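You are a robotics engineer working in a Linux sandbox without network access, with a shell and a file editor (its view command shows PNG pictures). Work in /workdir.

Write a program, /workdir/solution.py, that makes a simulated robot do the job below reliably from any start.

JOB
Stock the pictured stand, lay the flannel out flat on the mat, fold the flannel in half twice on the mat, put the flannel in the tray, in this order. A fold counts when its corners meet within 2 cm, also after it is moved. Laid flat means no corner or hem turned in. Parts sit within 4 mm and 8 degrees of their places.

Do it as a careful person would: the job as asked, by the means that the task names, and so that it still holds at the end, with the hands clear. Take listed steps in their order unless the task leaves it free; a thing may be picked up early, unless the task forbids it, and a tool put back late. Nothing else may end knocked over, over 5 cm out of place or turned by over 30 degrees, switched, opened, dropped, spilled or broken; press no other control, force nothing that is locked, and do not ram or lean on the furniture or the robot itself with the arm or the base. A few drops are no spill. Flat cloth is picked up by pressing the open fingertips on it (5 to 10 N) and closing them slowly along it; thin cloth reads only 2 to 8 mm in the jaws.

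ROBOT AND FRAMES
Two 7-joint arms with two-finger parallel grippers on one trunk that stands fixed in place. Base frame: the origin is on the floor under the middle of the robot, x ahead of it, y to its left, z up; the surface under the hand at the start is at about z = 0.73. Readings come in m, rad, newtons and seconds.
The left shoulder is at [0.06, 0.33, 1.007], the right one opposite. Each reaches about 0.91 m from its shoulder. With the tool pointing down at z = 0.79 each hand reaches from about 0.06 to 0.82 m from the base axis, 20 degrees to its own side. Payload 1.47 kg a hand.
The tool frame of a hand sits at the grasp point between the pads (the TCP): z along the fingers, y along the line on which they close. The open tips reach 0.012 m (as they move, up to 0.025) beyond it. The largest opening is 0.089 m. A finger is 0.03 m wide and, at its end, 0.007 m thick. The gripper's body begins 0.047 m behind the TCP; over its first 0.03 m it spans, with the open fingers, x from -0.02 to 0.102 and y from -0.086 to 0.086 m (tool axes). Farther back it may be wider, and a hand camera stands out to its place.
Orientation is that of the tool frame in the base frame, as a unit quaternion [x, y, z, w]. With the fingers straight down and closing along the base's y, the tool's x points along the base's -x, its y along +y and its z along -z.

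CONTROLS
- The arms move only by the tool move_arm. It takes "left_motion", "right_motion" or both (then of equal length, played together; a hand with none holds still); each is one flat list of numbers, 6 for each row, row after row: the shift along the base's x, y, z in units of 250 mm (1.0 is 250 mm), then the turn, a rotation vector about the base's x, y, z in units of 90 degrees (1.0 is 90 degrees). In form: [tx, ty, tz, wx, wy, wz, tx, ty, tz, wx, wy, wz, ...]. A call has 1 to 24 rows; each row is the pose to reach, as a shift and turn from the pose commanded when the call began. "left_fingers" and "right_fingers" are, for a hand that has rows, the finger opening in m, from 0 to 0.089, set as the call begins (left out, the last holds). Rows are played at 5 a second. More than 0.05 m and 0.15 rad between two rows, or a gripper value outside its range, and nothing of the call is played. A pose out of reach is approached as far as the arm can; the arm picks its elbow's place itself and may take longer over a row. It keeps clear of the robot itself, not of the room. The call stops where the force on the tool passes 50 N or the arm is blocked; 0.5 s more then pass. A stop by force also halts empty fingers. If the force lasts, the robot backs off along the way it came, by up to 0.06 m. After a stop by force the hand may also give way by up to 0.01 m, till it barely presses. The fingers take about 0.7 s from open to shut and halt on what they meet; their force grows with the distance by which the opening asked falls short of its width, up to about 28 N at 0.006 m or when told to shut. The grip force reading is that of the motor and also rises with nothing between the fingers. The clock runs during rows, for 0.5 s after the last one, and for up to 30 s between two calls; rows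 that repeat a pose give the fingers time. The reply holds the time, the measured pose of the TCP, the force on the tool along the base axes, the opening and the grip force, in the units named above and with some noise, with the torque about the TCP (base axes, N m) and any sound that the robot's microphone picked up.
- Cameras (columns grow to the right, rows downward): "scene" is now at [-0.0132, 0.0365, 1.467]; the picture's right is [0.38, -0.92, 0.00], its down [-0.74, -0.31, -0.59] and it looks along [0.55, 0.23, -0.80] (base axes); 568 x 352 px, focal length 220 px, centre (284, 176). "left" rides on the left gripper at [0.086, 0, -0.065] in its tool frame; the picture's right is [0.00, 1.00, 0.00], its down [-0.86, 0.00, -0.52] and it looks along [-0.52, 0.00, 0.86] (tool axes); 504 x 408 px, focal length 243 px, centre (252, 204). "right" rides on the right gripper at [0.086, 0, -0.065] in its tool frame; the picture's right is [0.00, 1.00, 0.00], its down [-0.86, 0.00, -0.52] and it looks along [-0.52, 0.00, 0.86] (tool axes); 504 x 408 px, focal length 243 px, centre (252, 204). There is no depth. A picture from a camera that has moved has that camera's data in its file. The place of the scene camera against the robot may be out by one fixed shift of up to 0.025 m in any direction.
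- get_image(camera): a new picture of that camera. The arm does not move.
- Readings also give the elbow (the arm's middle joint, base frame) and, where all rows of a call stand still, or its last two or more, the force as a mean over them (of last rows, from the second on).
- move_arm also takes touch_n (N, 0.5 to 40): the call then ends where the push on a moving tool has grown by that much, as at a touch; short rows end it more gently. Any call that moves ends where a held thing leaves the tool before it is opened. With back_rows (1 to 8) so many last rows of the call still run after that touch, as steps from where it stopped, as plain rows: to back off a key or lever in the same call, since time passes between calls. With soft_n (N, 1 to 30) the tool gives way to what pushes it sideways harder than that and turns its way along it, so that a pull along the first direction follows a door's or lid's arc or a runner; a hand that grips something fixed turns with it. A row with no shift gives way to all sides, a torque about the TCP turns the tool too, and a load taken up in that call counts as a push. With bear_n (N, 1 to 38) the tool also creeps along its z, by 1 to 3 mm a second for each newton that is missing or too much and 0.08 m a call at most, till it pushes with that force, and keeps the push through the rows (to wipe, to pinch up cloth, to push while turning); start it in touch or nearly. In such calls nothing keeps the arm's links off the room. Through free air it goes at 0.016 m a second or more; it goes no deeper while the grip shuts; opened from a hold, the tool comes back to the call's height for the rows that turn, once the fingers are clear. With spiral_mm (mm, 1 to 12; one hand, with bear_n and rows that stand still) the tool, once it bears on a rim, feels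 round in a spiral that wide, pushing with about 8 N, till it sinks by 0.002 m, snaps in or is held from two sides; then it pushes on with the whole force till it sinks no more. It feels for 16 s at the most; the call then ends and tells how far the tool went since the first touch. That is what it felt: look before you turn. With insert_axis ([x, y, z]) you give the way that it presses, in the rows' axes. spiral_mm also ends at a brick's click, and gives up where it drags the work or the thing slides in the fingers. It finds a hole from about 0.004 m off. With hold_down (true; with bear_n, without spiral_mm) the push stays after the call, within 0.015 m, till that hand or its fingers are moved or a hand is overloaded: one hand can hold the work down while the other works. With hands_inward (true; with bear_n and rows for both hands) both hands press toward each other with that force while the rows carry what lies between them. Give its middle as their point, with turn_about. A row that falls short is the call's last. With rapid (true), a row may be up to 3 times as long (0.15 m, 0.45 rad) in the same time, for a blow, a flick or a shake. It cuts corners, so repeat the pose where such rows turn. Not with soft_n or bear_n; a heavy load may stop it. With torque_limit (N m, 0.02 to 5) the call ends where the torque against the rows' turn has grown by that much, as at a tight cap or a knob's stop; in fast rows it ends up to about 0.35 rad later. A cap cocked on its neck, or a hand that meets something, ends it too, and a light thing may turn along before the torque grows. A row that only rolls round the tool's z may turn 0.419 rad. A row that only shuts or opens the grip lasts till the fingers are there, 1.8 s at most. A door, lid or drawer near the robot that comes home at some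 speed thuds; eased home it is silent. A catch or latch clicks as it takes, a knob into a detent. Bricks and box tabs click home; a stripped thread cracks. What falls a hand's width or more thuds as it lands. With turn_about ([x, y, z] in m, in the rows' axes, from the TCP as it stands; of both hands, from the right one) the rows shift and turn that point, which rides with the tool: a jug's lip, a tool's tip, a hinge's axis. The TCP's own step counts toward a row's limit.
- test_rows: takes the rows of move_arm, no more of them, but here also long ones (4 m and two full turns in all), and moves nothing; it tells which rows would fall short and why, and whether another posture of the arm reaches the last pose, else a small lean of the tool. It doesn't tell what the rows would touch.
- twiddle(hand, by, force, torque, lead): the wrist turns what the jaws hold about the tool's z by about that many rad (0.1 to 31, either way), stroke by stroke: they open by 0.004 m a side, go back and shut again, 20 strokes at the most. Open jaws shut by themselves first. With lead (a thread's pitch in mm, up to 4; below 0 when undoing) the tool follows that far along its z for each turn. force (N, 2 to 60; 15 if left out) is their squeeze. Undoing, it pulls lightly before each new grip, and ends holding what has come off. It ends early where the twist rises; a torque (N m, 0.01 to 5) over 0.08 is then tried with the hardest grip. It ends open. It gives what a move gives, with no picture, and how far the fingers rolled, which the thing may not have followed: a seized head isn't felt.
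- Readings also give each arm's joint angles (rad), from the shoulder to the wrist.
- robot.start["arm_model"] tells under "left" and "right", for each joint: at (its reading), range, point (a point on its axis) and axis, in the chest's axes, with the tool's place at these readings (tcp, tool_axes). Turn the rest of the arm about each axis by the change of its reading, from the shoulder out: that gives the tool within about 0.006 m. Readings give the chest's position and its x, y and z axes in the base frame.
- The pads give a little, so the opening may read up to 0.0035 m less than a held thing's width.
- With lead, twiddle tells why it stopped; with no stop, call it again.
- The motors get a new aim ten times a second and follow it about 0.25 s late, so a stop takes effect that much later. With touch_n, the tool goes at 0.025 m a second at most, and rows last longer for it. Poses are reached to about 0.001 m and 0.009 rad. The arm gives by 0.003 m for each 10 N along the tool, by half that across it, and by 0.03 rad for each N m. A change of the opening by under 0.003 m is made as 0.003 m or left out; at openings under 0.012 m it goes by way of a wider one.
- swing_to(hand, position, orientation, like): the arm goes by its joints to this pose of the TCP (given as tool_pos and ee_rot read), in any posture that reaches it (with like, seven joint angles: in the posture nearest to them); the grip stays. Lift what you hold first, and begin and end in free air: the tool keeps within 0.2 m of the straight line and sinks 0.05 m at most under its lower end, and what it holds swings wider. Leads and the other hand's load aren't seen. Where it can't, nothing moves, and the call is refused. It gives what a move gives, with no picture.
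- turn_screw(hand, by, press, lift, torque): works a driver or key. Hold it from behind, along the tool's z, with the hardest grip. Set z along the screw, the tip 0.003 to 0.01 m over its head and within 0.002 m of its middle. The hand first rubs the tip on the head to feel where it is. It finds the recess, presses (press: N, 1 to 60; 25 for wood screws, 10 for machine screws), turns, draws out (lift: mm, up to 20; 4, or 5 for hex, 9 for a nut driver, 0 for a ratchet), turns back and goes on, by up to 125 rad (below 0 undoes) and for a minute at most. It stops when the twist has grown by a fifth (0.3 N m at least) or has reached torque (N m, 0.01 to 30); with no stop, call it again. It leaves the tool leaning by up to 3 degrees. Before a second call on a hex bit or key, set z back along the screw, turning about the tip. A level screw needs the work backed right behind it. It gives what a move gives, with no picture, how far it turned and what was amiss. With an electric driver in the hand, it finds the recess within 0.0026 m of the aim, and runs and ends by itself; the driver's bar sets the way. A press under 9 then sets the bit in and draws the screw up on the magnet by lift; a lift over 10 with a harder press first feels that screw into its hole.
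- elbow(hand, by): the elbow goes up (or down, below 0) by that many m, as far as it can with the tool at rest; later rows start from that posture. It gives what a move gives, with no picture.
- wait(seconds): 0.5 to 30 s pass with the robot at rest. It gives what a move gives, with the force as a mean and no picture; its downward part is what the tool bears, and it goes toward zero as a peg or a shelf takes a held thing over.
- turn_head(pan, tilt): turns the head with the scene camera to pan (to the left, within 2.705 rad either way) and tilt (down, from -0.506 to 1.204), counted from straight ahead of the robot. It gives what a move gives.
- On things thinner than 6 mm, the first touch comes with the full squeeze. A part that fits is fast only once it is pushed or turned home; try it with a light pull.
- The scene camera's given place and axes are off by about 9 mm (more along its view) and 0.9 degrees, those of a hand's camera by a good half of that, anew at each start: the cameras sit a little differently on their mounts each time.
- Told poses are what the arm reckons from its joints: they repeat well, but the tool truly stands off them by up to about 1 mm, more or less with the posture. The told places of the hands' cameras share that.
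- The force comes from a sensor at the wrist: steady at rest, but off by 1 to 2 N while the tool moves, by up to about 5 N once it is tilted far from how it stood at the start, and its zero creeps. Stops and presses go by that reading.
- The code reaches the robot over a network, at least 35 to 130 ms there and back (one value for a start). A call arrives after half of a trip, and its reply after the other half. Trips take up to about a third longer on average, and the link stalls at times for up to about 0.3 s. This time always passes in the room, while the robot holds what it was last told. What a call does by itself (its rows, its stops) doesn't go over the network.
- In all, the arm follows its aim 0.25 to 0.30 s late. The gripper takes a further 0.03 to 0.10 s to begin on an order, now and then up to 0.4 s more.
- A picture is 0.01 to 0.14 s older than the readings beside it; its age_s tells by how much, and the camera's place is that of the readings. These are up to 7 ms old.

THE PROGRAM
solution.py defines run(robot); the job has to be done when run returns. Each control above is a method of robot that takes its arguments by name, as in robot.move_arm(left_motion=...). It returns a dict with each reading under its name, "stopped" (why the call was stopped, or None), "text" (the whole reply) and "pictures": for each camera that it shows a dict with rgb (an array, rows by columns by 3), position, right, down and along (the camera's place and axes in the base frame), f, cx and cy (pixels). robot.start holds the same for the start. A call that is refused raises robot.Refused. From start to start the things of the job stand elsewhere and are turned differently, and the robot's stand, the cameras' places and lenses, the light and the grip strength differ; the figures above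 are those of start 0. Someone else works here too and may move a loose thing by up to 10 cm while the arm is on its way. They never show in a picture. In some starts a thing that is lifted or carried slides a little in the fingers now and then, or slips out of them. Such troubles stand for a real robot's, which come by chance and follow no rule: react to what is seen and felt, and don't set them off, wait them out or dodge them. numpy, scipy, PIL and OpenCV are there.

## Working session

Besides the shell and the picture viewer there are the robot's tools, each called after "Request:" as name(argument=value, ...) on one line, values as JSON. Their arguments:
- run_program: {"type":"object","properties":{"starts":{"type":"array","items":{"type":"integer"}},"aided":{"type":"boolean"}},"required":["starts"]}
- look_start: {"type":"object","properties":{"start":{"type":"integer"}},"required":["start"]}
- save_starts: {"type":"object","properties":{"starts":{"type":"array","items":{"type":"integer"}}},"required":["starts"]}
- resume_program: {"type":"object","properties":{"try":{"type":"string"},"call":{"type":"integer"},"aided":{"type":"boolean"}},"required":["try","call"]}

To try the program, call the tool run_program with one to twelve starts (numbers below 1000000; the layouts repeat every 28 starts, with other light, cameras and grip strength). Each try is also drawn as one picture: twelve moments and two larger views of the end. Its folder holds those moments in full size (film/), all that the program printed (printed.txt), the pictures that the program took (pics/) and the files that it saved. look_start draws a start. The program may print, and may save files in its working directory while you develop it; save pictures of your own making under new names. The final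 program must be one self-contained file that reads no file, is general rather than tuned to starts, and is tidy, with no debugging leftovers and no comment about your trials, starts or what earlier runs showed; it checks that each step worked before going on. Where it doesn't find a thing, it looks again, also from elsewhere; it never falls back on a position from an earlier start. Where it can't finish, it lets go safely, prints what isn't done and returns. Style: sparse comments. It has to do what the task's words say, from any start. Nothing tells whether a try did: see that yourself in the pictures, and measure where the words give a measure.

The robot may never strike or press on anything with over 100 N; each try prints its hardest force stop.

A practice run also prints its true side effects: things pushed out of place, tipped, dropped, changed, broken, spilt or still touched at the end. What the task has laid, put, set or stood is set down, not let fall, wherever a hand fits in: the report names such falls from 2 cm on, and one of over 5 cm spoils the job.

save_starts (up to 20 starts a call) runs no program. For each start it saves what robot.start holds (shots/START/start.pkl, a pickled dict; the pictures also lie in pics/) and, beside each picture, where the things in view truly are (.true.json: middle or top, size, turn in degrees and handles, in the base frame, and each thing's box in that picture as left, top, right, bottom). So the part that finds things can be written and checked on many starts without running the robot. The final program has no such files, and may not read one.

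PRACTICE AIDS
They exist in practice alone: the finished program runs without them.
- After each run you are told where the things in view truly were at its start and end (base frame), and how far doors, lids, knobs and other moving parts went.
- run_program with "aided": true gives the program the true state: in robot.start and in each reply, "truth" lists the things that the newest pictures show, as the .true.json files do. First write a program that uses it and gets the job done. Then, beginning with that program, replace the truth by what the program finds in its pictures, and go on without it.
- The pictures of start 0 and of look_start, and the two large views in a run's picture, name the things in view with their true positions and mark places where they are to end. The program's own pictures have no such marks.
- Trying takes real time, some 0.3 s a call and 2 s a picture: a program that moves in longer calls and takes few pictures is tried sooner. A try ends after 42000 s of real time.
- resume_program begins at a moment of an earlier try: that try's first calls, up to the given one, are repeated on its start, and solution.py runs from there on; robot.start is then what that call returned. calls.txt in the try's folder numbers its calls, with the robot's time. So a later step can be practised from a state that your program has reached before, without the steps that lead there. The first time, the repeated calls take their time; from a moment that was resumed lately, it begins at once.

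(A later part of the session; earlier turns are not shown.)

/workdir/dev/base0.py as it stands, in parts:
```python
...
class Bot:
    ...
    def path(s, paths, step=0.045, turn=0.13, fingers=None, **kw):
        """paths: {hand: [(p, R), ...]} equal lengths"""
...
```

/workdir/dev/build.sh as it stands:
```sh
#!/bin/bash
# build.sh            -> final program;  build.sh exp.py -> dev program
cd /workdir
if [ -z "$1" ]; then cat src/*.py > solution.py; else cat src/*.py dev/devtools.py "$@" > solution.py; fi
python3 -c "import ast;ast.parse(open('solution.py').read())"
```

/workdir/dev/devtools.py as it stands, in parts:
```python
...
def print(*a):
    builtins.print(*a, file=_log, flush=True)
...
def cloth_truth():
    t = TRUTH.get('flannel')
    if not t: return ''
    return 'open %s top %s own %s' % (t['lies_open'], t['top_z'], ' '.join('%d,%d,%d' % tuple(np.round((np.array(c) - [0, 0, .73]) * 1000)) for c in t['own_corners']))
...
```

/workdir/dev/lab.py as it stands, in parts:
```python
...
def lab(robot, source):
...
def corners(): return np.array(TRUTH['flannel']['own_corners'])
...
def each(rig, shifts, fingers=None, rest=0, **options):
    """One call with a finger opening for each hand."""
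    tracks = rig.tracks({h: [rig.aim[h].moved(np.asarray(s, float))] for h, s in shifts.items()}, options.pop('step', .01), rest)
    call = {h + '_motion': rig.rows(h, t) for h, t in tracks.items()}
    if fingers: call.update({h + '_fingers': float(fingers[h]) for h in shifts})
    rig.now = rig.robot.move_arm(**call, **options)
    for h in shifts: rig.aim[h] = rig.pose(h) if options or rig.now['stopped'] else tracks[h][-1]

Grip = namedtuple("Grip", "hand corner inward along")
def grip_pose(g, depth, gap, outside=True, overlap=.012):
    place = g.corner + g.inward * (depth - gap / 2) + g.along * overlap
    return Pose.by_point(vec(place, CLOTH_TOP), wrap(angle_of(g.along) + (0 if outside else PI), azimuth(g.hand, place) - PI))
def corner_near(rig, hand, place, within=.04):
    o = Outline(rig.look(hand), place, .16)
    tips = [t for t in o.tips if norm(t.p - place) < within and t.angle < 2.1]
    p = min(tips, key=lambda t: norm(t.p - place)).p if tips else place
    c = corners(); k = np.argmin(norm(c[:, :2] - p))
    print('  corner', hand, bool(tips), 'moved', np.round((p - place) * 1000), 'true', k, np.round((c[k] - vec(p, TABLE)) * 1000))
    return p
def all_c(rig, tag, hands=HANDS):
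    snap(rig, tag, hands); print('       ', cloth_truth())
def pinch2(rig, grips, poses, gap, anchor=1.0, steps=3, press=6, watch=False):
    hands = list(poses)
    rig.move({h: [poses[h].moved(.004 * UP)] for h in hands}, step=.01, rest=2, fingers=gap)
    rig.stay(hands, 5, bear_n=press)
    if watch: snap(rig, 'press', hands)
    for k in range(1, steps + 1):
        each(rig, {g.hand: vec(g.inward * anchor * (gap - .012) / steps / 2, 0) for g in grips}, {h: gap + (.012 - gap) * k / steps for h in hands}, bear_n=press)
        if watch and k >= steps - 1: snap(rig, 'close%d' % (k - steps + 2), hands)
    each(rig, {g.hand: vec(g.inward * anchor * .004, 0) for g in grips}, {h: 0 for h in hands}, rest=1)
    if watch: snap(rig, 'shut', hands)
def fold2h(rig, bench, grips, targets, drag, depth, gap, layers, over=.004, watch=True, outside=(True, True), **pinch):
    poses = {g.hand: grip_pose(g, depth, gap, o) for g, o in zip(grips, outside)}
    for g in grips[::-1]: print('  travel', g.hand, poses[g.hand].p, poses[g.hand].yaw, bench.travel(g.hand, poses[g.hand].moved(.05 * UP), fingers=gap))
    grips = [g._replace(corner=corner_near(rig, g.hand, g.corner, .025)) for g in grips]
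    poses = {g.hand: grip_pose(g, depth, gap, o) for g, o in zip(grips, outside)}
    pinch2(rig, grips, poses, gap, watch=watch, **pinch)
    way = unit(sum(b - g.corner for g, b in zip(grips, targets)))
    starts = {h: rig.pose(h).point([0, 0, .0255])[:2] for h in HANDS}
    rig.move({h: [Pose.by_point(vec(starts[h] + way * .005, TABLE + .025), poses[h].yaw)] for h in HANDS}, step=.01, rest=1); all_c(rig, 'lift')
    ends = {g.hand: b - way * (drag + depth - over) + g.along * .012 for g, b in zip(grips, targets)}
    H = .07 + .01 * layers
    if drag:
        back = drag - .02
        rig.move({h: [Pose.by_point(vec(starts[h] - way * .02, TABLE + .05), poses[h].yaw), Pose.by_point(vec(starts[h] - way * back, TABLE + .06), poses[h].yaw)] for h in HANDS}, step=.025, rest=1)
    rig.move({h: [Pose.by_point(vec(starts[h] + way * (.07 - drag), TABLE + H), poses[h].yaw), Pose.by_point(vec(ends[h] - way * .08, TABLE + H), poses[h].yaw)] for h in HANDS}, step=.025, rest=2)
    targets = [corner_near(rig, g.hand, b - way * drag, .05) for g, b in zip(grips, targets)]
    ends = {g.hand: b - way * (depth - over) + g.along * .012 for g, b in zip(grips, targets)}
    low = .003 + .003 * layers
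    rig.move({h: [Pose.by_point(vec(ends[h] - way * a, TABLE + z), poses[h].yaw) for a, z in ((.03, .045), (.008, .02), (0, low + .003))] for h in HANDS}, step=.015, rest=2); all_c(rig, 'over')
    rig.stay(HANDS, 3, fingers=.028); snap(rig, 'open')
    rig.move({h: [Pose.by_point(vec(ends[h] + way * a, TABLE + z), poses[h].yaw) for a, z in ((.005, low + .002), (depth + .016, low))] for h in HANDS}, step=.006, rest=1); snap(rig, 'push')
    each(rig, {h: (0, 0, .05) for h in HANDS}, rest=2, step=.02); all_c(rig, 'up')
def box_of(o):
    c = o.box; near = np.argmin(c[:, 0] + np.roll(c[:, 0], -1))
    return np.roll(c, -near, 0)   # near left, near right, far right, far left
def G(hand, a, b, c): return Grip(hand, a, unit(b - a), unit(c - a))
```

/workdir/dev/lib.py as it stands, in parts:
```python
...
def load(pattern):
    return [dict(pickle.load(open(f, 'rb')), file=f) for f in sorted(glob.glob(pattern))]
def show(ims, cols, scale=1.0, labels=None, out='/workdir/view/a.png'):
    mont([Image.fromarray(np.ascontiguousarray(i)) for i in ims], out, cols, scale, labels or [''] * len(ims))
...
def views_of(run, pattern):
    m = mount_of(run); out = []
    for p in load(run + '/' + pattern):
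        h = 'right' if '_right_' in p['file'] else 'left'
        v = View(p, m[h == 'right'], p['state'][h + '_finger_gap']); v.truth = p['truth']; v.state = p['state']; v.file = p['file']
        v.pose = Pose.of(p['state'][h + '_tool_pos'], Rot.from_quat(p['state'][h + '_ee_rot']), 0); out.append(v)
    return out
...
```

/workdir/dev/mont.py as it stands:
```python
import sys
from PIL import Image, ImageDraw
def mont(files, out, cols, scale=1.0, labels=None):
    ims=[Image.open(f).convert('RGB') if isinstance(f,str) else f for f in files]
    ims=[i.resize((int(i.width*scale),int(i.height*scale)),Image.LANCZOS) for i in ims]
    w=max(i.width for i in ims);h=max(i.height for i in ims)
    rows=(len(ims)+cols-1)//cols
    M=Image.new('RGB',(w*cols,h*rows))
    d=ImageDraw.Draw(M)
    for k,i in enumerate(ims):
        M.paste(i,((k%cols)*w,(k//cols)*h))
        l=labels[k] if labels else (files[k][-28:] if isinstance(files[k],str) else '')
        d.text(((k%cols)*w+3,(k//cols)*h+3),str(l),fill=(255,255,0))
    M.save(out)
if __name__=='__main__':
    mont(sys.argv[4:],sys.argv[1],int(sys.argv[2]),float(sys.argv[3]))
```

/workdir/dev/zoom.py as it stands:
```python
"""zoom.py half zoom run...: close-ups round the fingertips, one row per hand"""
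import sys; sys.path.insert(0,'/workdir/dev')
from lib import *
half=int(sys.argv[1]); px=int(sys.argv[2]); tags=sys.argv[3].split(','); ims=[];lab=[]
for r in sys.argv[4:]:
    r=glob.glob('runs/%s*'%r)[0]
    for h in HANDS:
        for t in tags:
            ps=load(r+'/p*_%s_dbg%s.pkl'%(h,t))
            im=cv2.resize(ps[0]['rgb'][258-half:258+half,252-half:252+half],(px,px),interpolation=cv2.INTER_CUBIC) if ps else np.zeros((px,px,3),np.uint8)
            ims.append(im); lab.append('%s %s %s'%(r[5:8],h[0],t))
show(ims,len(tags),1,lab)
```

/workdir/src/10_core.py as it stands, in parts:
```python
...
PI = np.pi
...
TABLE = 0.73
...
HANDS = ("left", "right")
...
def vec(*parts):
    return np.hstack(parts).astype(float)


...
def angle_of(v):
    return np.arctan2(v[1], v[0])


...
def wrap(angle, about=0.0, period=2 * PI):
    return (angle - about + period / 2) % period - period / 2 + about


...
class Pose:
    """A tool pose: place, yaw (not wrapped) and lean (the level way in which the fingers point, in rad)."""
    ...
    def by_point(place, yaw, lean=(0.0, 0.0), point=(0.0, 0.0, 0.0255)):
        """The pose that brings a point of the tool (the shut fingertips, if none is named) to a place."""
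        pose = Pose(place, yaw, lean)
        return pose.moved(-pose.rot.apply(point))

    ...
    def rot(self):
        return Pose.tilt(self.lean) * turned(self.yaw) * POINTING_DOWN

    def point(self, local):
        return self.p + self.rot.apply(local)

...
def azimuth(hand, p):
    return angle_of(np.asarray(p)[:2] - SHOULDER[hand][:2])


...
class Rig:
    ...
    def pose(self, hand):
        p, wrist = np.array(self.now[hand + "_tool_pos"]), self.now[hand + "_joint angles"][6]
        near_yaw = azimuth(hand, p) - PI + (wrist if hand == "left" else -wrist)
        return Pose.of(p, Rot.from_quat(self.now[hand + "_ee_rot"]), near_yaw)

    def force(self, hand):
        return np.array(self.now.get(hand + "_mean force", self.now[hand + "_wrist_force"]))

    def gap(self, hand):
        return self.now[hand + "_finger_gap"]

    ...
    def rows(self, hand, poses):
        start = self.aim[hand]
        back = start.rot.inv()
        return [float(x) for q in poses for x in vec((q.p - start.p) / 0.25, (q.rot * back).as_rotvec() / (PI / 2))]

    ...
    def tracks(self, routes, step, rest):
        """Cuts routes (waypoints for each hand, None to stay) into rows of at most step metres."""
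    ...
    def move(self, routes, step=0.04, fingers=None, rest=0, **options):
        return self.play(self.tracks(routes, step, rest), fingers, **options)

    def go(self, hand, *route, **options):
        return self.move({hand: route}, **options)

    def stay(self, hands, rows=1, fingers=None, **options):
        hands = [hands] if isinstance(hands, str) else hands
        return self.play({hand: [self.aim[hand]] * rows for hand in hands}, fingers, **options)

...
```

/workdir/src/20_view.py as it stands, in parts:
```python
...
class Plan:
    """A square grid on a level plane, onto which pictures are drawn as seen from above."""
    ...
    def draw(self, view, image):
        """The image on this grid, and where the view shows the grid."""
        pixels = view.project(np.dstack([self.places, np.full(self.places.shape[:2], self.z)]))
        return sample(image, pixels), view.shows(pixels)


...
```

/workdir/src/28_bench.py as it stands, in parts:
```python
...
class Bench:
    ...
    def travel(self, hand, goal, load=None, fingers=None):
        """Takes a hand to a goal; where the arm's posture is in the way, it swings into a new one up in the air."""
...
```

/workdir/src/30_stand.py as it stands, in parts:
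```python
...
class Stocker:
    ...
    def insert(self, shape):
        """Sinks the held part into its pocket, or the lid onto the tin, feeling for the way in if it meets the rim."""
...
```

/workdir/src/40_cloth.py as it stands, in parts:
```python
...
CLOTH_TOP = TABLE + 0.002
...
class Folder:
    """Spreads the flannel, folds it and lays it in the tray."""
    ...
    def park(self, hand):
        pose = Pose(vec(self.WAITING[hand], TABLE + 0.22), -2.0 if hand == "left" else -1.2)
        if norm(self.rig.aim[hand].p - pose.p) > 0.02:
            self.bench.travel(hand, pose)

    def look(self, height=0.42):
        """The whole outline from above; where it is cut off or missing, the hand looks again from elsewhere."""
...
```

```bash
cd /workdir; tail -n +2 runs/014*/log.txt | cut -c1-220; grep test_rows runs/014*/trace.txt | grep -v "every row" | cut -c1-260 | head -20
```

```text
open 0.95 top 0.747 own 295,17,1 606,49,5 592,383,1 270,337,1
0.28 0.58 -0.15 True
0.28 0.58 -0.1 True
0.28 0.58 0.05 True
0.28 0.58 0.2 True
0.28 0.58 0.25 True
0.28 0.58 0.3 True
0.28 0.58 0.35 True
0.33 0.63 -0.15 False
0.33 0.63 -0.1 True
0.33 0.63 0.05 True
0.33 0.63 0.2 True
0.33 0.63 0.25 True
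0.33 0.63 0.3 True
0.33 0.63 0.35 False
side 0.26 0.0 0.13 False
side 0.26 0.0 0.145 False
side 0.26 0.1 0.13 False
side 0.26 0.1 0.145 False
side 0.3 0.0 0.13 False
side 0.3 0.0 0.145 False
side 0.3 0.1 0.13 False
side 0.3 0.1 0.145 False
side 0.45 0.0 0.13 False
side 0.45 0.0 0.145 False
side 0.45 0.1 0.13 False
side 0.45 0.1 0.145 False
side 0.6 0.0 0.13 False
side 0.6 0.0 0.145 False
side 0.6 0.1 0.13 False
side 0.6 0.1 0.145 False
  travel right [0.3067 0.0212 0.7575] 0.1025330622255538 True
  travel left [0.5939 0.0508 0.7575] -3.03905959136424 True
  corner left True moved [ 1. -1.] true 1 [-1.  1.  5.]
  corner right True moved [0. 1.] true 0 [-0. -1.  1.]
press   l c1 d[12, -1, 5] z0.8 F3.8 Mx0.11 g25.6 | r c0 d[-11, -7, 1] z0.8 F3.6 Mx-0.14 g26.2
close1  l c1 d[12, -6, 5] z0.9 F6.0 Mx0.05 g16.6 | r c0 d[-11, -9, 1] z0.9 F6.3 Mx-0.13 g16.6
close2  l c1 d[11, -2, 5] z0.7 F6.1 Mx0.03 g12.2 | r c0 d[-10, -7, 0] z1.5 F7.6 Mx-0.03 g11.2
shut    l c1 d[7, 1, 6] z0.5 F4.6 Mx-0.00 g1.6 | r c0 d[-10, -12, 1] z0.8 F5.7 Mx0.03 g0.0
lift    l c1 d[7, 1, 27] z21.7 F0.1 Mx-0.01 g1.6 | r c0 d[-11, -21, 1] z20.6 F-0.5 Mx-0.02 g0.0
        open 0.96 top 0.757 own 295,17,1 601,68,27 595,380,1 270,337,1
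  corner left False moved [0. 0.] true 1 [  2. -91.  85.]
  corner right False moved [0. 0.] true 3 [ 92. 111.   2.]
over    l c1 d[7, 1, 14] z8.6 F2.1 Mx0.00 g1.6 | r c0 d[5, -58, 1] z8.7 F-0.4 Mx-0.04 g0.0
        open 0.62 top 0.754 own 296,128,1 596,231,14 694,247,1 372,309,2
open    l c1 d[5, -2, 9] z8.9 F0.6 Mx-0.01 g27.5 | r c0 d[5, -58, 1] z8.8 F-0.3 Mx-0.03 g28.2
push    l c1 d[15, -29, 5] z6.3 F0.4 Mx0.01 g27.5 | r c0 d[7, -91, 1] z5.5 F-0.2 Mx-0.04 g28.2
up      l c1 d[16, -29, 5] z55.9 F0.5 Mx-0.01 g27.5 | r c0 d[7, -91, 1] z56.2 F-0.2 Mx-0.04 g28.2
        open 0.63 top 0.751 own 296,128,1 603,233,5 694,247,1 372,309,2
outline 0.643 [0.3352 0.173  0.326  0.2502]  open 0.63 top 0.751 own 296,128,1 603,233,5 694,247,1 372,309,2
[[0.32357048988342285, 0.32112428545951843], [0.28614482283592224, 0.06246486306190491], [0.6560596227645874, 0.00894153118133545], [0.6934852600097656, 0.267600953578949]]
  travel right [0.2928 0.0736 0.7575] -4.856082663008282 False
  travel left [0.3268 0.3085 0.7575] -1.7144900094184896 True
  corner left False moved [0. 0.] true 3 [ 48. -12.   2.]
  corner right False moved [0. 0.] true 0 [10. 66.  1.]
press   l c3 d[45, 0, 2] z-1.0 F4.2 Mx0.25 g30.4 | r c0 d[3, 52, 1] z0.7 F3.2 Mx0.07 g31.4
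close1  l c3 d[40, 1, 2] z-0.6 F5.8 Mx0.17 g16.6 | r c0 d[-3, 52, 1] z0.9 F7.3 Mx0.01 g18.2
close2  l c3 d[37, 1, 2] z-0.4 F5.4 Mx0.15 g11.5 | r c0 d[-6, 53, 1] z0.9 F5.1 Mx-0.02 g11.5
shut    l c3 d[32, 2, 2] z-1.1 F2.4 Mx0.13 g0.3 | r c0 d[-11, 54, 1] z0.1 F5.4 Mx-0.04 g0.0
lift    l c3 d[27, 2, 2] z23.9 F0.2 Mx0.09 g0.3 | r c0 d[-15, 56, 1] z21.6 F-0.5 Mx-0.03 g0.0
        open 0.62 top 0.751 own 295,127,1 603,233,5 694,247,1 372,309,2
  corner left True moved [ -1. -19.] true 2 [ 2. -2.  1.]
  corner right False moved [0. 0.] true 1 [-53. 224.   5.]
over    l c2 d[19, 7, 1] z12.7 F0.3 Mx0.06 g0.3 | r c1 d[-38, 209, 5] z12.1 F-0.4 Mx-0.07 g0.0
        open 0.62 top 0.751 own 295,127,1 603,233,5 694,247,1 372,309,2
open    l c2 d[22, 7, 1] z13.0 F1.0 Mx-0.03 g27.5 | r c1 d[-37, 210, 4] z12.2 F-0.3 Mx-0.03 g28.2
push    l c2 d[-13, 14, 1] z8.3 F0.8 Mx-0.02 g27.5 | r c1 d[-74, 216, 4] z8.8 F-0.1 Mx-0.02 g28.2
up      l c2 d[-14, 14, 1] z58.8 F0.6 Mx0.11 g27.5 | r c1 d[-74, 216, 4] z59.3 F-0.2 Mx-0.08 g28.2
        open 0.64 top 0.751 own 295,127,1 604,234,4 697,248,1 372,309,2
outline 0.647 [0.3196 0.1822 0.3318 0.247 ]  open 0.64 top 0.751 own 295,127,1 604,234,4 697,248,1 372,309,2
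9 can_play<run test_rows  ['left hand would fall short: row 13, 14 (row 13: the arm is stretched; short by 0.034 m and 0.052 rad; no clear posture reaches the last pose from here; it does with the tool turned by [0.0, -0.524, 0.0] rad about the base axes)']
15 can_play<run test_rows  ['right hand would fall short: row 13, 14 (row 13: the arm is stretched; short by 0.009 m and 0.017 rad; no clear posture reaches the last pose from here; it does with the tool turned by [0.262, 0.0, 0.0] rad about the base axes)']
16 can_play<run test_rows  ['right hand would fall short: row 21 (row 21: joint 2, 7 at its end (1 is at the shoulder); short by 0.002 m and 0.105 rad; another posture of the arm reaches the last pose)']
17 can_play<run test_rows  ['right hand would fall short: row 21 (row 21: joint 2, 7 at its end (1 is at the shoulder); short by 0.002 m and 0.105 rad; another posture of the arm reaches the last pose)']
18 can_play<run test_rows  ['right hand would fall short: row 21 (row 21: joint 7 at its end (1 is at the shoulder); short by 0.0 m and 0.07 rad; another posture of the arm reaches the last pose)']
19 can_play<run test_rows  ['right hand would fall short: row 21 (row 21: joint 7 at its end (1 is at the shoulder); short by 0.0 m and 0.07 rad; another posture of the arm reaches the last pose)']
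20 can_play<run test_rows  ['right hand would fall short: row 21, 22 (row 21: joint 7 at its end (1 is at the shoulder); short by 0.0 m and 0.192 rad; another posture of the arm reaches the last pose)']
21 can_play<run test_rows  ['right hand would fall short: row 21, 22 (row 21: joint 7 at its end (1 is at the shoulder); short by 0.0 m and 0.192 rad; another posture of the arm reaches the last pose)']
22 can_play<run test_rows  ['right hand would fall short: row 21, 22 (row 21: joint 7 at its end (1 is at the shoulder); short by 0.001 m and 0.157 rad; another posture of the arm reaches the last pose)']
23 can_play<run test_rows  ['right hand would fall short: row 21, 22 (row 21: joint 7 at its end (1 is at the shoulder); short by 0.001 m and 0.157 rad; another posture of the arm reaches the last pose)']
24 can_play<run test_rows  ['right hand would fall short: row 21, 22, 23, 24 (row 21: joint 7 at its end (1 is at the shoulder); short by 0.001 m and 0.471 rad; another posture of the arm reaches the last pose)']
25 can_play<run test_rows  ['right hand would fall short: row 21, 22, 23, 24 (row 21: joint 7 at its end (1 is at the shoulder); short by 0.001 m and 0.471 rad; another posture of the arm reaches the last pose)']
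26 can_play<run test_rows  ['right hand would fall short: row 21, 22, 23, 24 (row 21: joint 7 at its end (1 is at the shoulder); short by 0.001 m and 0.436 rad; another posture of the arm reaches the last pose)']
27 can_play<run test_rows  ['right hand would fall short: row 21, 22, 23, 24 (row 21: joint 7 at its end (1 is at the shoulder); short by 0.001 m and 0.436 rad; another posture of the arm reaches the last pose)']
28 can_play<run test_rows  ['right hand would fall short: row 21, 22, 23, 24 (row 21: joint 7 at its end (1 is at the shoulder); short by 0.002 m and 0.75 rad; another posture of the arm reaches the last pose)']
29 can_play<run test_rows  ['right hand would fall short: row 21, 22, 23, 24 (row 21: joint 7 at its end (1 is at the shoulder); short by 0.002 m and 0.75 rad; another posture of the arm reaches the last pose)']
30 can_play<run test_rows  ['right hand would fall short: row 21, 22, 23, 24 (row 21: joint 7 at its end (1 is at the shoulder); short by 0.003 m and 0.733 rad; another posture of the arm reaches the last pose)']
31 can_play<run test_rows  ['right hand would fall short: row 21, 22, 23, 24 (row 21: joint 7 at its end (1 is at the shoulder); short by 0.003 m and 0.733 rad; another posture of the arm reaches the last pose)']
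76 can_play<travel<fold2h test_rows  ['right hand would fall short: row 20 (row 20: joint 7 at its end (1 is at the shoulder); short by 0.0 m and 0.122 rad; another posture of the arm reaches the last pose)']
115 can_play<travel<park test_rows  ['right hand would fall short: row 20, 21, 22, 23, 24 (row 20: joint 2, 7 at its end (1 is at the shoulder); short by 0.005 m and 1.222 rad; another posture of the arm reaches the last pose)']
```

```bash
cd /workdir && sed -n 2,8p runs/011*/trace.txt | cut -c1-250; sed -n 76,82p runs/014*/trace.txt | cut -c1-300; python3 - <<'E'
import pickle,numpy as np
np.set_printoptions(precision=3,suppress=True)
s=pickle.load(open('/workdir/shots/0/start.pkl','rb'))
m=s['arm_model']
for h in ('left','right'):
    print(h, {k:v for k,v in m[h].items() if k!='joints'})
    for j in m[h]['joints']: print(j)
E
```

```text
2 can_play<travel<run test_rows  ['every row is in reach']
3 travel<run move_arm t=117.8 {'left_fingers': 0.036} | l [0.2764, 0.3239, 0.7876] F[0.25, 0.2, 0.16] g0.0358/0.0 J[0.4, -0.6, -0.6, 3.1, -0.6, 0.6, 2.1] 
4 can_play<travel<run test_rows  ['every row is in reach']
5 travel<run move_arm t=123.5 {'right_fingers': 0.036} | r [0.3099, 0.0025, 0.8121] F[0.8, -0.3, -0.1] g0.0358/0.1 J[0.6, 0.1, 0.3, 2.4, -0.1, 0.6, 1.9] 
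6 travel<run move_arm t=125.5 {} | r [0.307, 0.0322, 0.7876] F[0.43, -0.15, -0.13] g0.0358/0.1 J[0.7, 0.2, 0.2, 2.4, -0.1, 0.6, 2.5] 
7 run move_arm t=127.1 {} | l [0.2772, 0.3238, 0.7608] F[0.28, -0.13, 0.45] g0.0358/0.1 J[0.5, -0.4, -0.7, 3.1, -0.6, 0.4, 2.0] | r [0.306, 0.0325, 0.7611] F[0.48, -0.15, -0.22] g0.0358/0.0 J[0.7, 0.3, 0.2, 2.4, -0.1, 0.5, 2.6] 
8 dbgabove<snap<run get_image left 
76 can_play<travel<fold2h test_rows  ['right hand would fall short: row 20 (row 20: joint 7 at its end (1 is at the shoulder); short by 0.0 m and 0.122 rad; another posture of the arm reaches the last pose)']
77 travel<fold2h<run move_arm t=160.8 {} | r [0.3301, -0.1698, 0.9505] F[0.47, -0.34, -0.47] g0.0282/0.1 J[1.0, -0.6, -0.4, 2.6, -0.2, 1.1, -1.2] 
78 can_play<travel<fold2h test_rows  ['every row is in reach']
79 travel<fold2h<run move_arm t=164.2 {'left_fingers': 0.03} | l [0.3271, 0.3074, 0.8079] F[0.49, 0.2, 0.14] g0.0301/0.0 J[0.5, -0.4, -0.5, 2.9, -0.4, 0.6, 1.8] 
80 corner_near<fold2h<run get_image left 
81 corner_near<fold2h<run get_image right 
82 pinch2<fold2h<run move_arm t=169.9 {'left_fingers': 0.03, 'right_fingers': 0.03} | l [0.3268, 0.3083, 0.7733] F[0.5, 0.1, 0.5] g0.0301/0.1 J[0.6, -0.3, -0.6, 3.0, -0.3, 0.4, 1.7] | r [0.3021, 0.0128, 0.8087] F[0.2, -0.3, -0.1] g0.0307/0.1 J[0.8, 0.1, 0.1, 2.4, -0.0, 0.6, 1.8] 
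left {'at': [-0.97023, -0.41155, 0.30875, 2.06071, 0.12339, 1.4762, 2.44748], 'range': [[-3.05433, 3.05433], [-2.02458, 2.05949], [-3.05433, 3.05433], [-0.05236, 3.15905], [-3.05433, 3.05433], [-1.65806, 3.10669], [-3.05433, 3.05433]], 'point': [[0.06, 0.33, 0.0], [0.06, 0.33, 0.0], [-0.0062, 0.2333, 0.2685], [0.0328, 0.2621, 0.2885], [0.3059, 0.4785, 0.3326], [0.3059, 0.4785, 0.3326], [0.3641, 0.5272, 0.2355]], 'axis': [[0.0, 0.0, -1.0], [-0.825, 0.5651, 0.0], [0.2261, 0.33, -0.9165], [-0.6286, 0.7682, 0.1216], [-0.763, -0.6394, 0.095], [-0.6423, 0.7664, -0.001], [-0.0002, 0.0012, 1.0]], 'slides': [False, False, False, False, False, False, False], 'tcp': [0.3641, 0.5271, 0.0857], 'tool_axes': [[-1.0, -0.0035, -0.0002], [-0.0035, 1.0, -0.0012], [0.0002, -0.0012, -1.0]]}Traceback (most recent call last):
  File "<stdin>", line 7, in <module>
KeyError: 'joints'
```

```bash
cd /workdir && python3 - <<'E'
s=open('dev/lab.py').read()
s=s.replace('''def grip_pose(g, depth, gap, outside=True, overlap=.012):
    place = g.corner + g.inward * (depth - gap / 2) + g.along * overlap
    return Pose.by_point(vec(place, CLOTH_TOP), wrap(angle_of(g.along) + (0 if outside else PI), azimuth(g.hand, place) - PI))''','''def grip_pose(g, depth, gap, outside=True, tilt=0, overlap=.012):
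    place = g.corner + g.inward * (depth - gap / 2) + g.along * overlap
    return Pose.by_point(vec(place, CLOTH_TOP), wrap(angle_of(g.along) + (0 if outside else PI), azimuth(g.hand, place) - PI), g.inward * tilt)
def wrench(rig, h): return vec(rig.force(h), rig.now[h + '_moment'])
def centre(rig, g, free):
    w = wrench(rig, g.hand) - free; f = w[:3]; m = w[3:] - np.cross(rig.pose(g.hand).rot.apply([0, 0, .0255]), f)
    return '%s F%.1f in%.1f al%.1f z%.1f' % (g.hand[0], f[2], 1000 * vec(-m[1], m[0]) @ g.inward / f[2], 1000 * vec(-m[1], m[0]) @ g.along / f[2], 1000 * (rig.pose(g.hand).point([0, 0, .0255])[2] - TABLE))''')
s=s.replace('''    rig.stay(hands, 5, bear_n=press)
''','''    free = {h: wrench(rig, h) for h in hands}
    rig.stay(hands, 6, bear_n=press); print('  ', [centre(rig, g, free[g.hand]) for g in grips])
    for t in sweep:
        rig.move({g.hand: [Pose.by_point(rig.aim[g.hand].point([0, 0, .0255]), poses[g.hand].yaw, g.inward * t)] for g in grips}, rest=3, bear_n=press)
        print('  tilt', t, [centre(rig, g, free[g.hand]) for g in grips])
''').replace("press=6, watch=False):","press=6, watch=False, sweep=()):")
s=s.replace('''        if watch and k >= steps - 1:''','''        print('  ', [centre(rig, g, free[g.hand]) for g in grips])
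        if watch and k >= steps - 1:''')
s=s.replace("outside=(True, True), **pinch","outside=(True, True), tilt=0, **pinch").replace("grip_pose(g, depth, gap, o)","grip_pose(g, depth, gap, o, tilt)")
s=s.replace("""all_c(rig, 'lift')
""","""all_c(rig, 'lift')
    if min(rig.gap(h) for h in HANDS) < .0008: return False
""")
s=s.replace("""all_c(rig, 'up')
""","""all_c(rig, 'up')
    return True
""")
open('dev/lab.py','w').write(s)
E
cat > dev/lab_b.py <<'E'

def run(robot):
    rig, bench = lab(robot, '010_start89'); f = Folder(bench)
    rig.look('left'); c = corners()[:, :2]; print(cloth_truth())
    nl, nr, fr, fl = c[3], c[0], c[1], c[2]
    f.park('left')
    for yaw in (-1.5 * PI, -PI / 2):
      for x, y in ((.28, .08), (.6, .08)):
        print('right', yaw, x, y, bench.travel('right', Pose((x, y, .8), yaw)), rig.now['right_joint angles'])
        for sp in (.11, .125, .14, .155, .17):
            t = rig.tracks({'left': [Pose((x, y + .25, .85), -PI / 2), Pose((x, y + sp, .8), -PI / 2)]}, .2, 0)
            print('  ', sp, rig.robot.test_rows(left_motion=rig.rows('left', t['left']))['text'][:150])
    rig.go('right', Pose((.35, -.1, .9), -1))
    fold2h(rig, bench, [G('left', fr, fl, nr), G('right', nr, nl, fr)], [fl, nl], .14, .02, .03, 1, sweep=(.03, .06, .09, .12, .06))
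    f.look(.33)
E
dev/build.sh dev/lab.py dev/lab_b.py
```

```text
(no output)
```

Request:
resume_program(try="010_start89", call=64, aided=true)

```text
start 89: the program ran to its end; ended at 185 s after 76 calls; force stops 0; side effects: none; picture: runs/015_start89/film.png
truly, at the start (base frame, m): polishing stand middle [0.534, 0.43, 0.751], turned -170.0 degrees; wax tin middle [0.579, 0.63, 0.756], turned -79.0 degrees; buffing block middle [0.313, 0.528, 0.759], turned -59.0 degrees; rouge bar middle [0.378, 0.465, 0.767], turned 94.0 degrees; wax tin lid middle [0.324, 0.616, 0.745], turned 105.0 degrees; flannel middle [0.459, 0.19, 0.75], its own corners [[0.328, 0.223, 0.74], [0.369, 0.171, 0.731], [0.485, 0.109, 0.731], [0.504, 0.307, 0.731]], 28% lying open; mat top [0.45, 0.195, 0.73], turned -90.0 degrees; cloth tray top [0.405, -0.158, 0.734], turned -117.0 degrees; polishing board middle [0.444, 0.544, 0.735], turned -96.0 degrees; tray middle [0.405, -0.158, 0.741], turned -117.0 degrees
truly, at the end (base frame, m): polishing stand middle [0.534, 0.43, 0.751], turned -170.0 degrees; wax tin middle [0.579, 0.63, 0.756], turned -79.0 degrees; buffing block middle [0.313, 0.528, 0.759], turned -59.0 degrees; rouge bar middle [0.378, 0.465, 0.767], turned 94.0 degrees; wax tin lid middle [0.324, 0.616, 0.745], turned 105.0 degrees; flannel middle [0.444, 0.198, 0.731], its own corners [[0.295, 0.017, 0.731], [0.614, 0.049, 0.737], [0.595, 0.379, 0.731], [0.27, 0.337, 0.731]], 97% lying open; mat top [0.45, 0.195, 0.73], turned -90.0 degrees; cloth tray top [0.405, -0.158, 0.734], turned -117.0 degrees; tray middle [0.405, -0.158, 0.741], turned -117.0 degrees
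```

```bash
cd /workdir; tail -n +2 runs/015*/log.txt | cut -c1-220
```

```text
open 0.95 top 0.747 own 295,17,1 606,49,5 592,383,1 270,337,1
right -4.71238898038469 0.28 0.08 True [0.808, 0.265, 0.271, 2.25, -0.119, 0.646, 2.737]
   0.11 every row is in reach
   0.125 every row is in reach
   0.14 every row is in reach
   0.155 every row is in reach
   0.17 every row is in reach
right -4.71238898038469 0.6 0.08 True [0.588, 0.918, 0.101, 1.157, -0.096, 1.07, 2.267]
   0.11 every row is in reach
   0.125 every row is in reach
   0.14 every row is in reach
   0.155 every row is in reach
   0.17 every row is in reach
right -1.5707963267948966 0.28 0.08 True [0.841, 0.262, 0.237, 2.255, -0.101, 0.635, -0.419]
   0.11 every row is in reach
   0.125 every row is in reach
   0.14 every row is in reach
   0.155 every row is in reach
   0.17 every row is in reach
right -1.5707963267948966 0.6 0.08 True [0.572, 0.922, 0.126, 1.154, -0.115, 1.073, -0.867]
   0.11 every row is in reach
   0.125 every row is in reach
   0.14 every row is in reach
   0.155 every row is in reach
   0.17 every row is in reach
  travel right [0.3065 0.0232 0.7575] 0.10253306222555336 True
  travel left [0.5939 0.0528 0.7575] -3.03905959136424 True
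  corner left True moved [ 1. -0.] true 1 [-1.  0.  5.]
  corner right True moved [0. 1.] true 0 [-0. -1.  1.]
   ['l F3.6 in20.1 al3.3 z0.5', 'r F4.2 in31.8 al-4.9 z0.7']
  tilt 0.03 ['l F5.1 in15.1 al-0.6 z-0.1', 'r F6.4 in12.1 al-4.6 z0.3']
  tilt 0.06 ['l F5.8 in-6.7 al18.5 z-0.2', 'r F6.9 in-6.3 al-6.8 z0.4']
  tilt 0.09 ['l F5.8 in-9.3 al14.7 z0.4', 'r F7.0 in-23.7 al1.4 z1.0']
  tilt 0.12 ['l F6.4 in-15.5 al17.9 z0.8', 'r F6.6 in-11.8 al6.6 z1.5']
  tilt 0.06 ['l F5.0 in-16.4 al17.8 z-0.0', 'r F5.8 in-18.5 al-11.0 z0.4']
press   l c1 d[12, -3, 5] z-0.0 F5.4 Mx-0.06 g30.1 | r c0 d[-12, -8, 1] z0.4 F5.3 Mx0.07 g30.4
   ['l F5.0 in-20.4 al20.1 z0.3', 'r F7.7 in-14.4 al-5.7 z0.8']
   ['l F5.1 in12.3 al3.1 z0.2', 'r F7.6 in5.5 al-9.9 z0.7']
close1  l c1 d[12, -6, 5] z0.2 F5.5 Mx0.01 g17.6 | r c0 d[-11, -9, 1] z0.7 F7.1 Mx-0.03 g16.3
   ['l F5.7 in9.4 al3.6 z0.2', 'r F4.9 in8.5 al-1.2 z1.0']
close2  l c1 d[10, -2, 8] z0.2 F6.1 Mx0.03 g12.2 | r c0 d[-12, -8, 1] z1.0 F4.4 Mx-0.06 g12.5
shut    l c1 d[7, 0, 10] z0.3 F4.9 Mx0.07 g1.6 | r c0 d[-12, -4, 0] z0.9 F4.2 Mx-0.06 g3.5
lift    l c1 d[7, 1, 27] z17.1 F0.1 Mx0.12 g1.6 | r c0 d[-10, -24, 1] z19.3 F-0.5 Mx-0.02 g0.0
        open 0.96 top 0.757 own 295,17,1 601,71,27 595,379,1 270,337,1
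outline 0.988 [0.3264 0.3376 0.3301 0.3212]  open 0.97 top 0.741 own 295,17,1 614,49,7 595,379,1 270,337,1
```

```bash
cd /workdir
python3 dev/zoom.py 60 300 press,close1,close2,shut,lift 015; sed -n '/pinch2/p' runs/015*/trace.txt | tail -5 | cut -c1-330; grep "fold2h<run move" runs/015*/trace.txt | tail -1 | cut -c1-330
```

```text
58 dbgclose2<snap<pinch2 get_image left 
59 dbgclose2<snap<pinch2 get_image right 
60 each<pinch2<fold2h move_arm t=171.0 {'left_fingers': 0.0, 'right_fingers': 0.0} | l [0.5948, 0.0617, 0.7557] F[-0.1, -1.1, 4.9] g0.0016/27.0 J[1.0, 0.9, -0.7, 1.6, 0.6, 0.9, 0.3] | r [0.3056, 0.0359, 0.7563] F[0.7, -1.5, 4.2] g0.0035/2.7 J[0.6, 0.3, 0.3, 2.4, -0.1, 0.4, -2.2] 
61 dbgshut<snap<pinch2 get_image left 
62 dbgshut<snap<pinch2 get_image right 
63 fold2h<run move_arm t=172.4 {} | l [0.5939, 0.0697, 0.7726] F[0.7, -0.6, 0.1] g0.0016/27.2 J[1.0, 0.8, -0.7, 1.7, 0.6, 0.9, 0.2] | r [0.3055, 0.0411, 0.7748] F[0.4, -0.3, -0.5] g0.0/21.6 J[0.6, 0.3, 0.3, 2.3, -0.2, 0.5, -2.1] ['stopped in row 3 (right hand): the held thing left the tool; the commanded pose is now the measured
```

View /workdir/view/a.png

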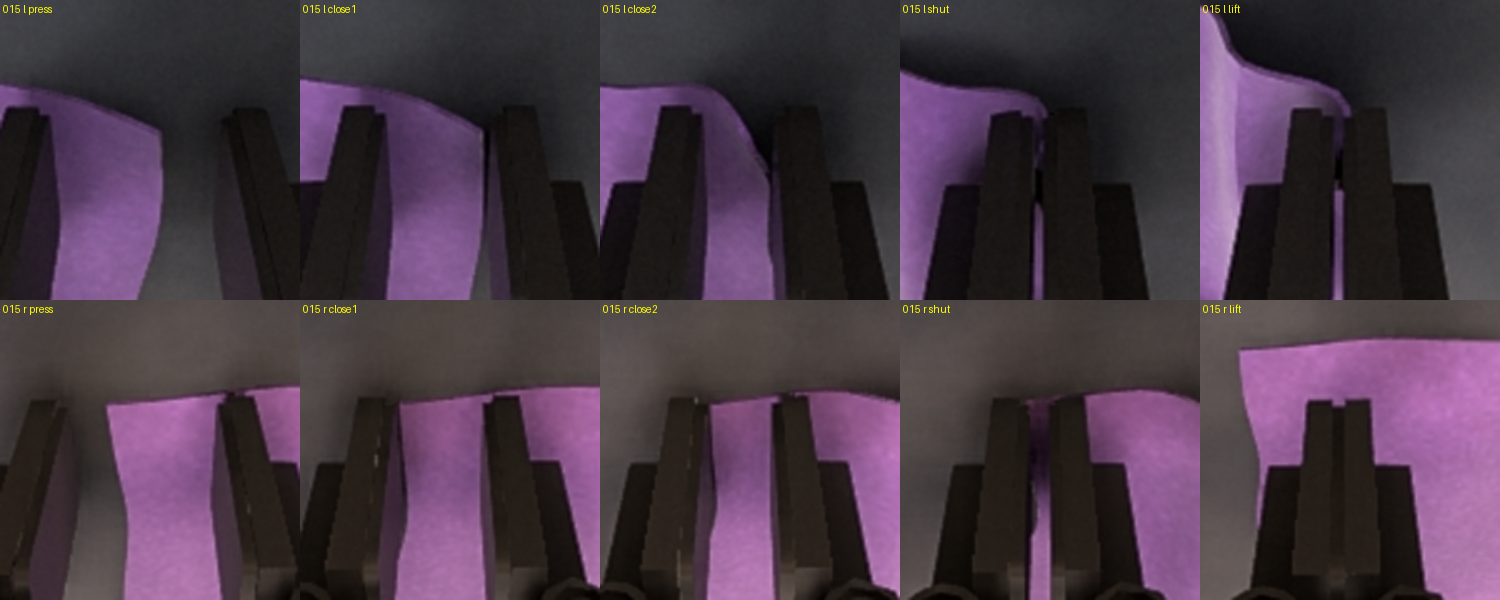

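```bash
cd /workdir && python3 - <<'E'
s=open('dev/lab.py').read()
s=s.replace("""    each(rig, {g.hand: vec(g.inward * anchor * .004, 0) for g in grips}, {h: 0 for h in hands}, rest=1)
""","""    rig.stay(hands, 2, fingers=0)
""")
s=s.replace("anchor=1.0, steps=3","anchor=1.0, steps=4")
open('dev/lab.py','w').write(s)
E
cat > dev/lab_b.py <<'E'

def run(robot):
    rig, bench = lab(robot, '010_start89'); f = Folder(bench)
    rig.look('left'); c = corners()[:, :2]; print(cloth_truth())
    nl, nr, fr, fl = c[3], c[0], c[1], c[2]
    if not fold2h(rig, bench, [G('left', fr, fl, nr), G('right', nr, nl, fr)], [fl, nl], .14, .034, .044, 1, tilt=.02): return
    o = f.look(.33); nl, nr, fr, fl = box_of(o); print(np.round(box_of(o), 3).tolist())
    f.park('left'); print('MARK', rig.robot.n)
    if not fold2h(rig, bench, [G('left', nl, fl, nr), G('right', nr, fr, nl)], [fl, fr], 0, .04, .05, 2, tilt=.05): return
    f.park('left'); o = f.look(.25)
E
dev/build.sh dev/lab.py dev/lab_b.py
```

```text
(no output)
```

Request:
resume_program(try="010_start89", call=64, aided=true)

```text
start 89: the program ran to its end; ended at 226 s after 99 calls; force stops 0; side effects: none; picture: runs/016_start89/film.png
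truly, at the start (base frame, m): polishing stand middle [0.534, 0.43, 0.751], turned -170.0 degrees; wax tin middle [0.579, 0.63, 0.756], turned -79.0 degrees; buffing block middle [0.313, 0.528, 0.759], turned -59.0 degrees; rouge bar middle [0.378, 0.465, 0.767], turned 94.0 degrees; wax tin lid middle [0.324, 0.616, 0.745], turned 105.0 degrees; flannel middle [0.459, 0.19, 0.75], its own corners [[0.328, 0.223, 0.74], [0.369, 0.171, 0.731], [0.485, 0.109, 0.731], [0.504, 0.307, 0.731]], 28% lying open; mat top [0.45, 0.195, 0.73], turned -90.0 degrees; cloth tray top [0.405, -0.158, 0.734], turned -117.0 degrees; polishing board middle [0.444, 0.544, 0.735], turned -96.0 degrees; tray middle [0.405, -0.158, 0.741], turned -117.0 degrees
truly, at the end (base frame, m): polishing stand middle [0.534, 0.43, 0.751], turned -170.0 degrees; wax tin middle [0.579, 0.63, 0.756], turned -79.0 degrees; buffing block middle [0.313, 0.528, 0.759], turned -59.0 degrees; rouge bar middle [0.378, 0.465, 0.767], turned 94.0 degrees; wax tin lid middle [0.324, 0.616, 0.745], turned 105.0 degrees; flannel middle [0.562, 0.157, 0.735], its own corners [[0.627, 0.247, 0.737], [0.623, 0.246, 0.733], [0.623, 0.25, 0.731], [0.619, 0.235, 0.737]], 25% lying open; mat top [0.45, 0.195, 0.73], turned -90.0 degrees; cloth tray top [0.405, -0.158, 0.734], turned -117.0 degrees; tray middle [0.405, -0.158, 0.741], turned -117.0 degrees; leaflet middle [0.81, 0.296, 0.863], turned -109.0 degrees
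```

```bash
cd /workdir; tail -n +2 runs/016*/log.txt | cut -c1-200
```

```text
open 0.95 top 0.747 own 295,17,1 606,49,5 592,383,1 270,337,1
  travel right [0.306  0.0297 0.7575] 0.10253306222555336 True
  travel left [0.5936 0.0593 0.7575] -3.03905959136424 True
  corner left True moved [ 0. -1.] true 1 [-0.  1.  5.]
  corner right True moved [0. 1.] true 0 [-0. -1.  1.]
   ['l F3.4 in63.9 al20.6 z-1.7', 'r F3.4 in13.1 al-10.0 z-0.9']
press   l c1 d[11, -9, 5] z-1.7 F3.8 Mx0.20 g44.5 | r c0 d[-12, -15, 1] z-0.9 F3.3 Mx-0.08 g44.5
   ['l F6.2 in34.7 al6.7 z-0.8', 'r F8.2 in3.7 al-12.0 z0.0']
   ['l F6.9 in22.9 al10.5 z-0.2', 'r F6.8 in8.5 al-2.8 z0.5']
   ['l F6.8 in16.4 al14.1 z0.3', 'r F7.4 in4.4 al-2.3 z0.5']
close1  l c1 d[1, -8, 15] z0.3 F7.1 Mx0.08 g18.2 | r c0 d[-13, -9, 1] z0.5 F7.2 Mx-0.01 g19.2
   ['l F6.0 in12.7 al10.5 z0.1', 'r F5.5 in-0.3 al-3.6 z0.0']
close2  l c1 d[1, -4, 15] z0.1 F6.3 Mx0.05 g10.9 | r c0 d[-13, -5, 1] z0.0 F5.3 Mx0.00 g11.5
shut    l c1 d[1, -1, 15] z0.2 F6.2 Mx0.10 g3.2 | r c0 d[-14, -2, 2] z1.0 F6.2 Mx-0.09 g2.9
lift    l c1 d[0, -1, 36] z21.3 F0.4 Mx-0.00 g3.2 | r c0 d[-14, -3, 24] z22.9 F-0.3 Mx-0.02 g2.9
        open 0.93 top 0.768 own 292,50,24 594,80,36 595,379,1 269,337,1
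  corner left True moved [4. 2.] true 2 [-1. -0.  1.]
  corner right True moved [-2. 10.] true 3 [-0.  1.  2.]
over    l c1 d[1, 0, 24] z8.9 F0.3 Mx-0.01 g3.2 | r c0 d[-14, -2, 10] z8.9 F-0.3 Mx-0.08 g2.9
        open 0.51 top 0.755 own 276,176,10 595,214,24 604,251,1 276,209,2
open    l c1 d[4, 2, 26] z8.9 F0.4 Mx-0.01 g28.2 | r c0 d[-12, -16, 6] z9.0 F-0.3 Mx-0.02 g28.2
push    l c2 d[15, -16, 1] z5.6 F0.7 Mx0.05 g28.2 | r c0 d[-9, -15, 6] z5.8 F-0.3 Mx-0.02 g28.2
up      l c1 d[11, -21, 4] z55.2 F0.4 Mx0.03 g28.2 | r c0 d[-10, 13, 12] z56.7 F-0.2 Mx-0.03 g28.2
        open 0.5 top 0.743 own 277,242,12 602,244,4 606,249,1 275,240,2
outline 0.512 [0.3497 0.1684 0.3316 0.168 ]  open 0.5 top 0.743 own 277,242,12 602,244,4 606,249,1 275,240,2
[[0.268, 0.246], [0.27, 0.075], [0.618, 0.08], [0.616, 0.251]]
MARK 48
  travel right [0.2837 0.0877 0.7575] -4.698986474088027 True
  travel left [0.2817 0.234  0.7575] -1.5573938204982336 True
  corner left True moved [ 8. -4.] true 0 [ 1.  0. 12.]
  corner right True moved [6. 7.] true 3 [ -1. 157.   2.]
   ['l F3.4 in-55.6 al-5.5 z-1.4', 'r F4.3 in-43.4 al2.4 z-1.1']
press   l c3 d[-17, 10, 5] z-1.4 F3.9 Mx0.30 g50.6 | r c3 d[-15, 145, 5] z-1.1 F3.7 Mx-0.27 g50.6
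   ['l F9.5 in-1.1 al-0.3 z-0.5', 'r F7.2 in-19.9 al-5.6 z0.2']
   ['l F5.9 in13.2 al-4.4 z0.4', 'r F8.2 in-2.1 al-6.9 z0.8']
   ['l F7.4 in15.0 al-3.5 z0.7', 'r F6.7 in9.8 al1.8 z0.8']
close1  l c3 d[-9, 6, 6] z0.7 F7.9 Mx-0.00 g19.2 | r c3 d[-6, 139, 6] z0.8 F6.2 Mx-0.03 g21.8
   ['l F9.6 in9.6 al0.4 z1.2', 'r F6.0 in13.5 al14.1 z0.9']
close2  l c3 d[-2, 5, 10] z1.2 F10.1 Mx0.04 g13.1 | r c3 d[-1, 138, 10] z0.9 F5.5 Mx-0.01 g12.2
shut    l c3 d[0, 4, 11] z1.1 F7.6 Mx0.02 g4.5 | r c0 d[-1, 135, 25] z1.2 F4.5 Mx0.03 g3.8
lift    l c3 d[1, 4, 32] z22.2 F0.3 Mx0.06 g4.5 | r c3 d[2, 138, 32] z22.2 F-0.4 Mx-0.02 g3.8
        open 0.46 top 0.778 own 315,233,46 600,240,4 605,244,1 317,234,32
  corner left True moved [-14.  -4.] true 2 [ 3. -3.  1.]
  corner right True moved [-6. -1.] true 1 [-12. 161.   4.]
over    l c3 d[1, 4, 23] z13.3 F1.9 Mx0.10 g3.8 | r c0 d[-9, 141, 37] z12.1 F-0.3 Mx-0.02 g3.8
        open 0.26 top 0.768 own 567,233,37 601,241,3 605,245,1 568,235,23
open    l c3 d[7, -10, 29] z14.4 F0.5 Mx0.10 g27.5 | r c3 d[-1, 128, 29] z12.5 F-0.3 Mx-0.06 g28.2
push    l c3 d[-1, -7, 7] z6.8 F0.6 Mx0.07 g28.2 | r c3 d[-13, 144, 7] z8.3 F-0.2 Mx-0.05 g28.2
up      l c3 d[-2, -5, 7] z57.0 F0.4 Mx0.08 g27.5 | r c3 d[-13, 146, 7] z58.0 F-0.4 Mx-0.07 g28.2
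        open 0.25 top 0.753 own 627,247,7 623,246,3 623,250,1 619,235,7
outline 0.265 [0.1651 0.164  0.1658 0.181 ]  open 0.25 top 0.753 own 627,247,7 623,246,3 623,250,1 619,235,7
```

```bash
cd /workdir
python3 - <<'E'
import sys; sys.path.insert(0,'/workdir/dev')
from lib import *
ims=[];lab=[]
r=glob.glob('runs/016*')[0]
for h in HANDS:
    for t in ('close1','close2','lift','over','open','up'):
        p=load(r+'/p*_%s_dbg%s.pkl'%(h,t))[-1]; half=100
        ims.append(cv2.resize(p['rgb'][258-half:258+half,252-half:252+half],(260,260),interpolation=cv2.INTER_CUBIC)); lab.append(h+t)
vs=views_of(r,'p*_left_view_of.pkl')
for v in (vs[0],vs[-1]):
    T=v.truth['flannel']; ims.append(Plan(T['centre'],.4 if v is vs[0] else .24,(.4 if v is vs[0] else .24)/260.01,.734).draw(v,v.rgb)[0][:260,:260]); lab.append('top')
for p in load(r+'/p*corner_near.pkl')[2:4]+load(r+'/p*corner_near.pkl')[6:8]:
    ims.append(cv2.resize(p['rgb'][:,48:456],(260,260),interpolation=cv2.INTER_AREA)); lab.append('aim')
show([cv2.resize(i,(260,260)) for i in ims],6,1,lab)
E
tail -8 runs/016*/calls.txt; ls runs/016*/film
```

```text
156 214.0 s move_arm
157 218.8 s swing_to
158 219.8 s move_arm
159 219.9 s test_rows
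160 221.9 s move_arm
161 222.0 s test_rows
162 225.6 s move_arm
163 225.8 s get_image
00_112s.png
01_123s.png
02_130s.png
03_138s.png
04_148s.png
05_158s.png
06_172s.png
07_181s.png
08_193s.png
09_204s.png
10_219s.png
11_226s.png
```

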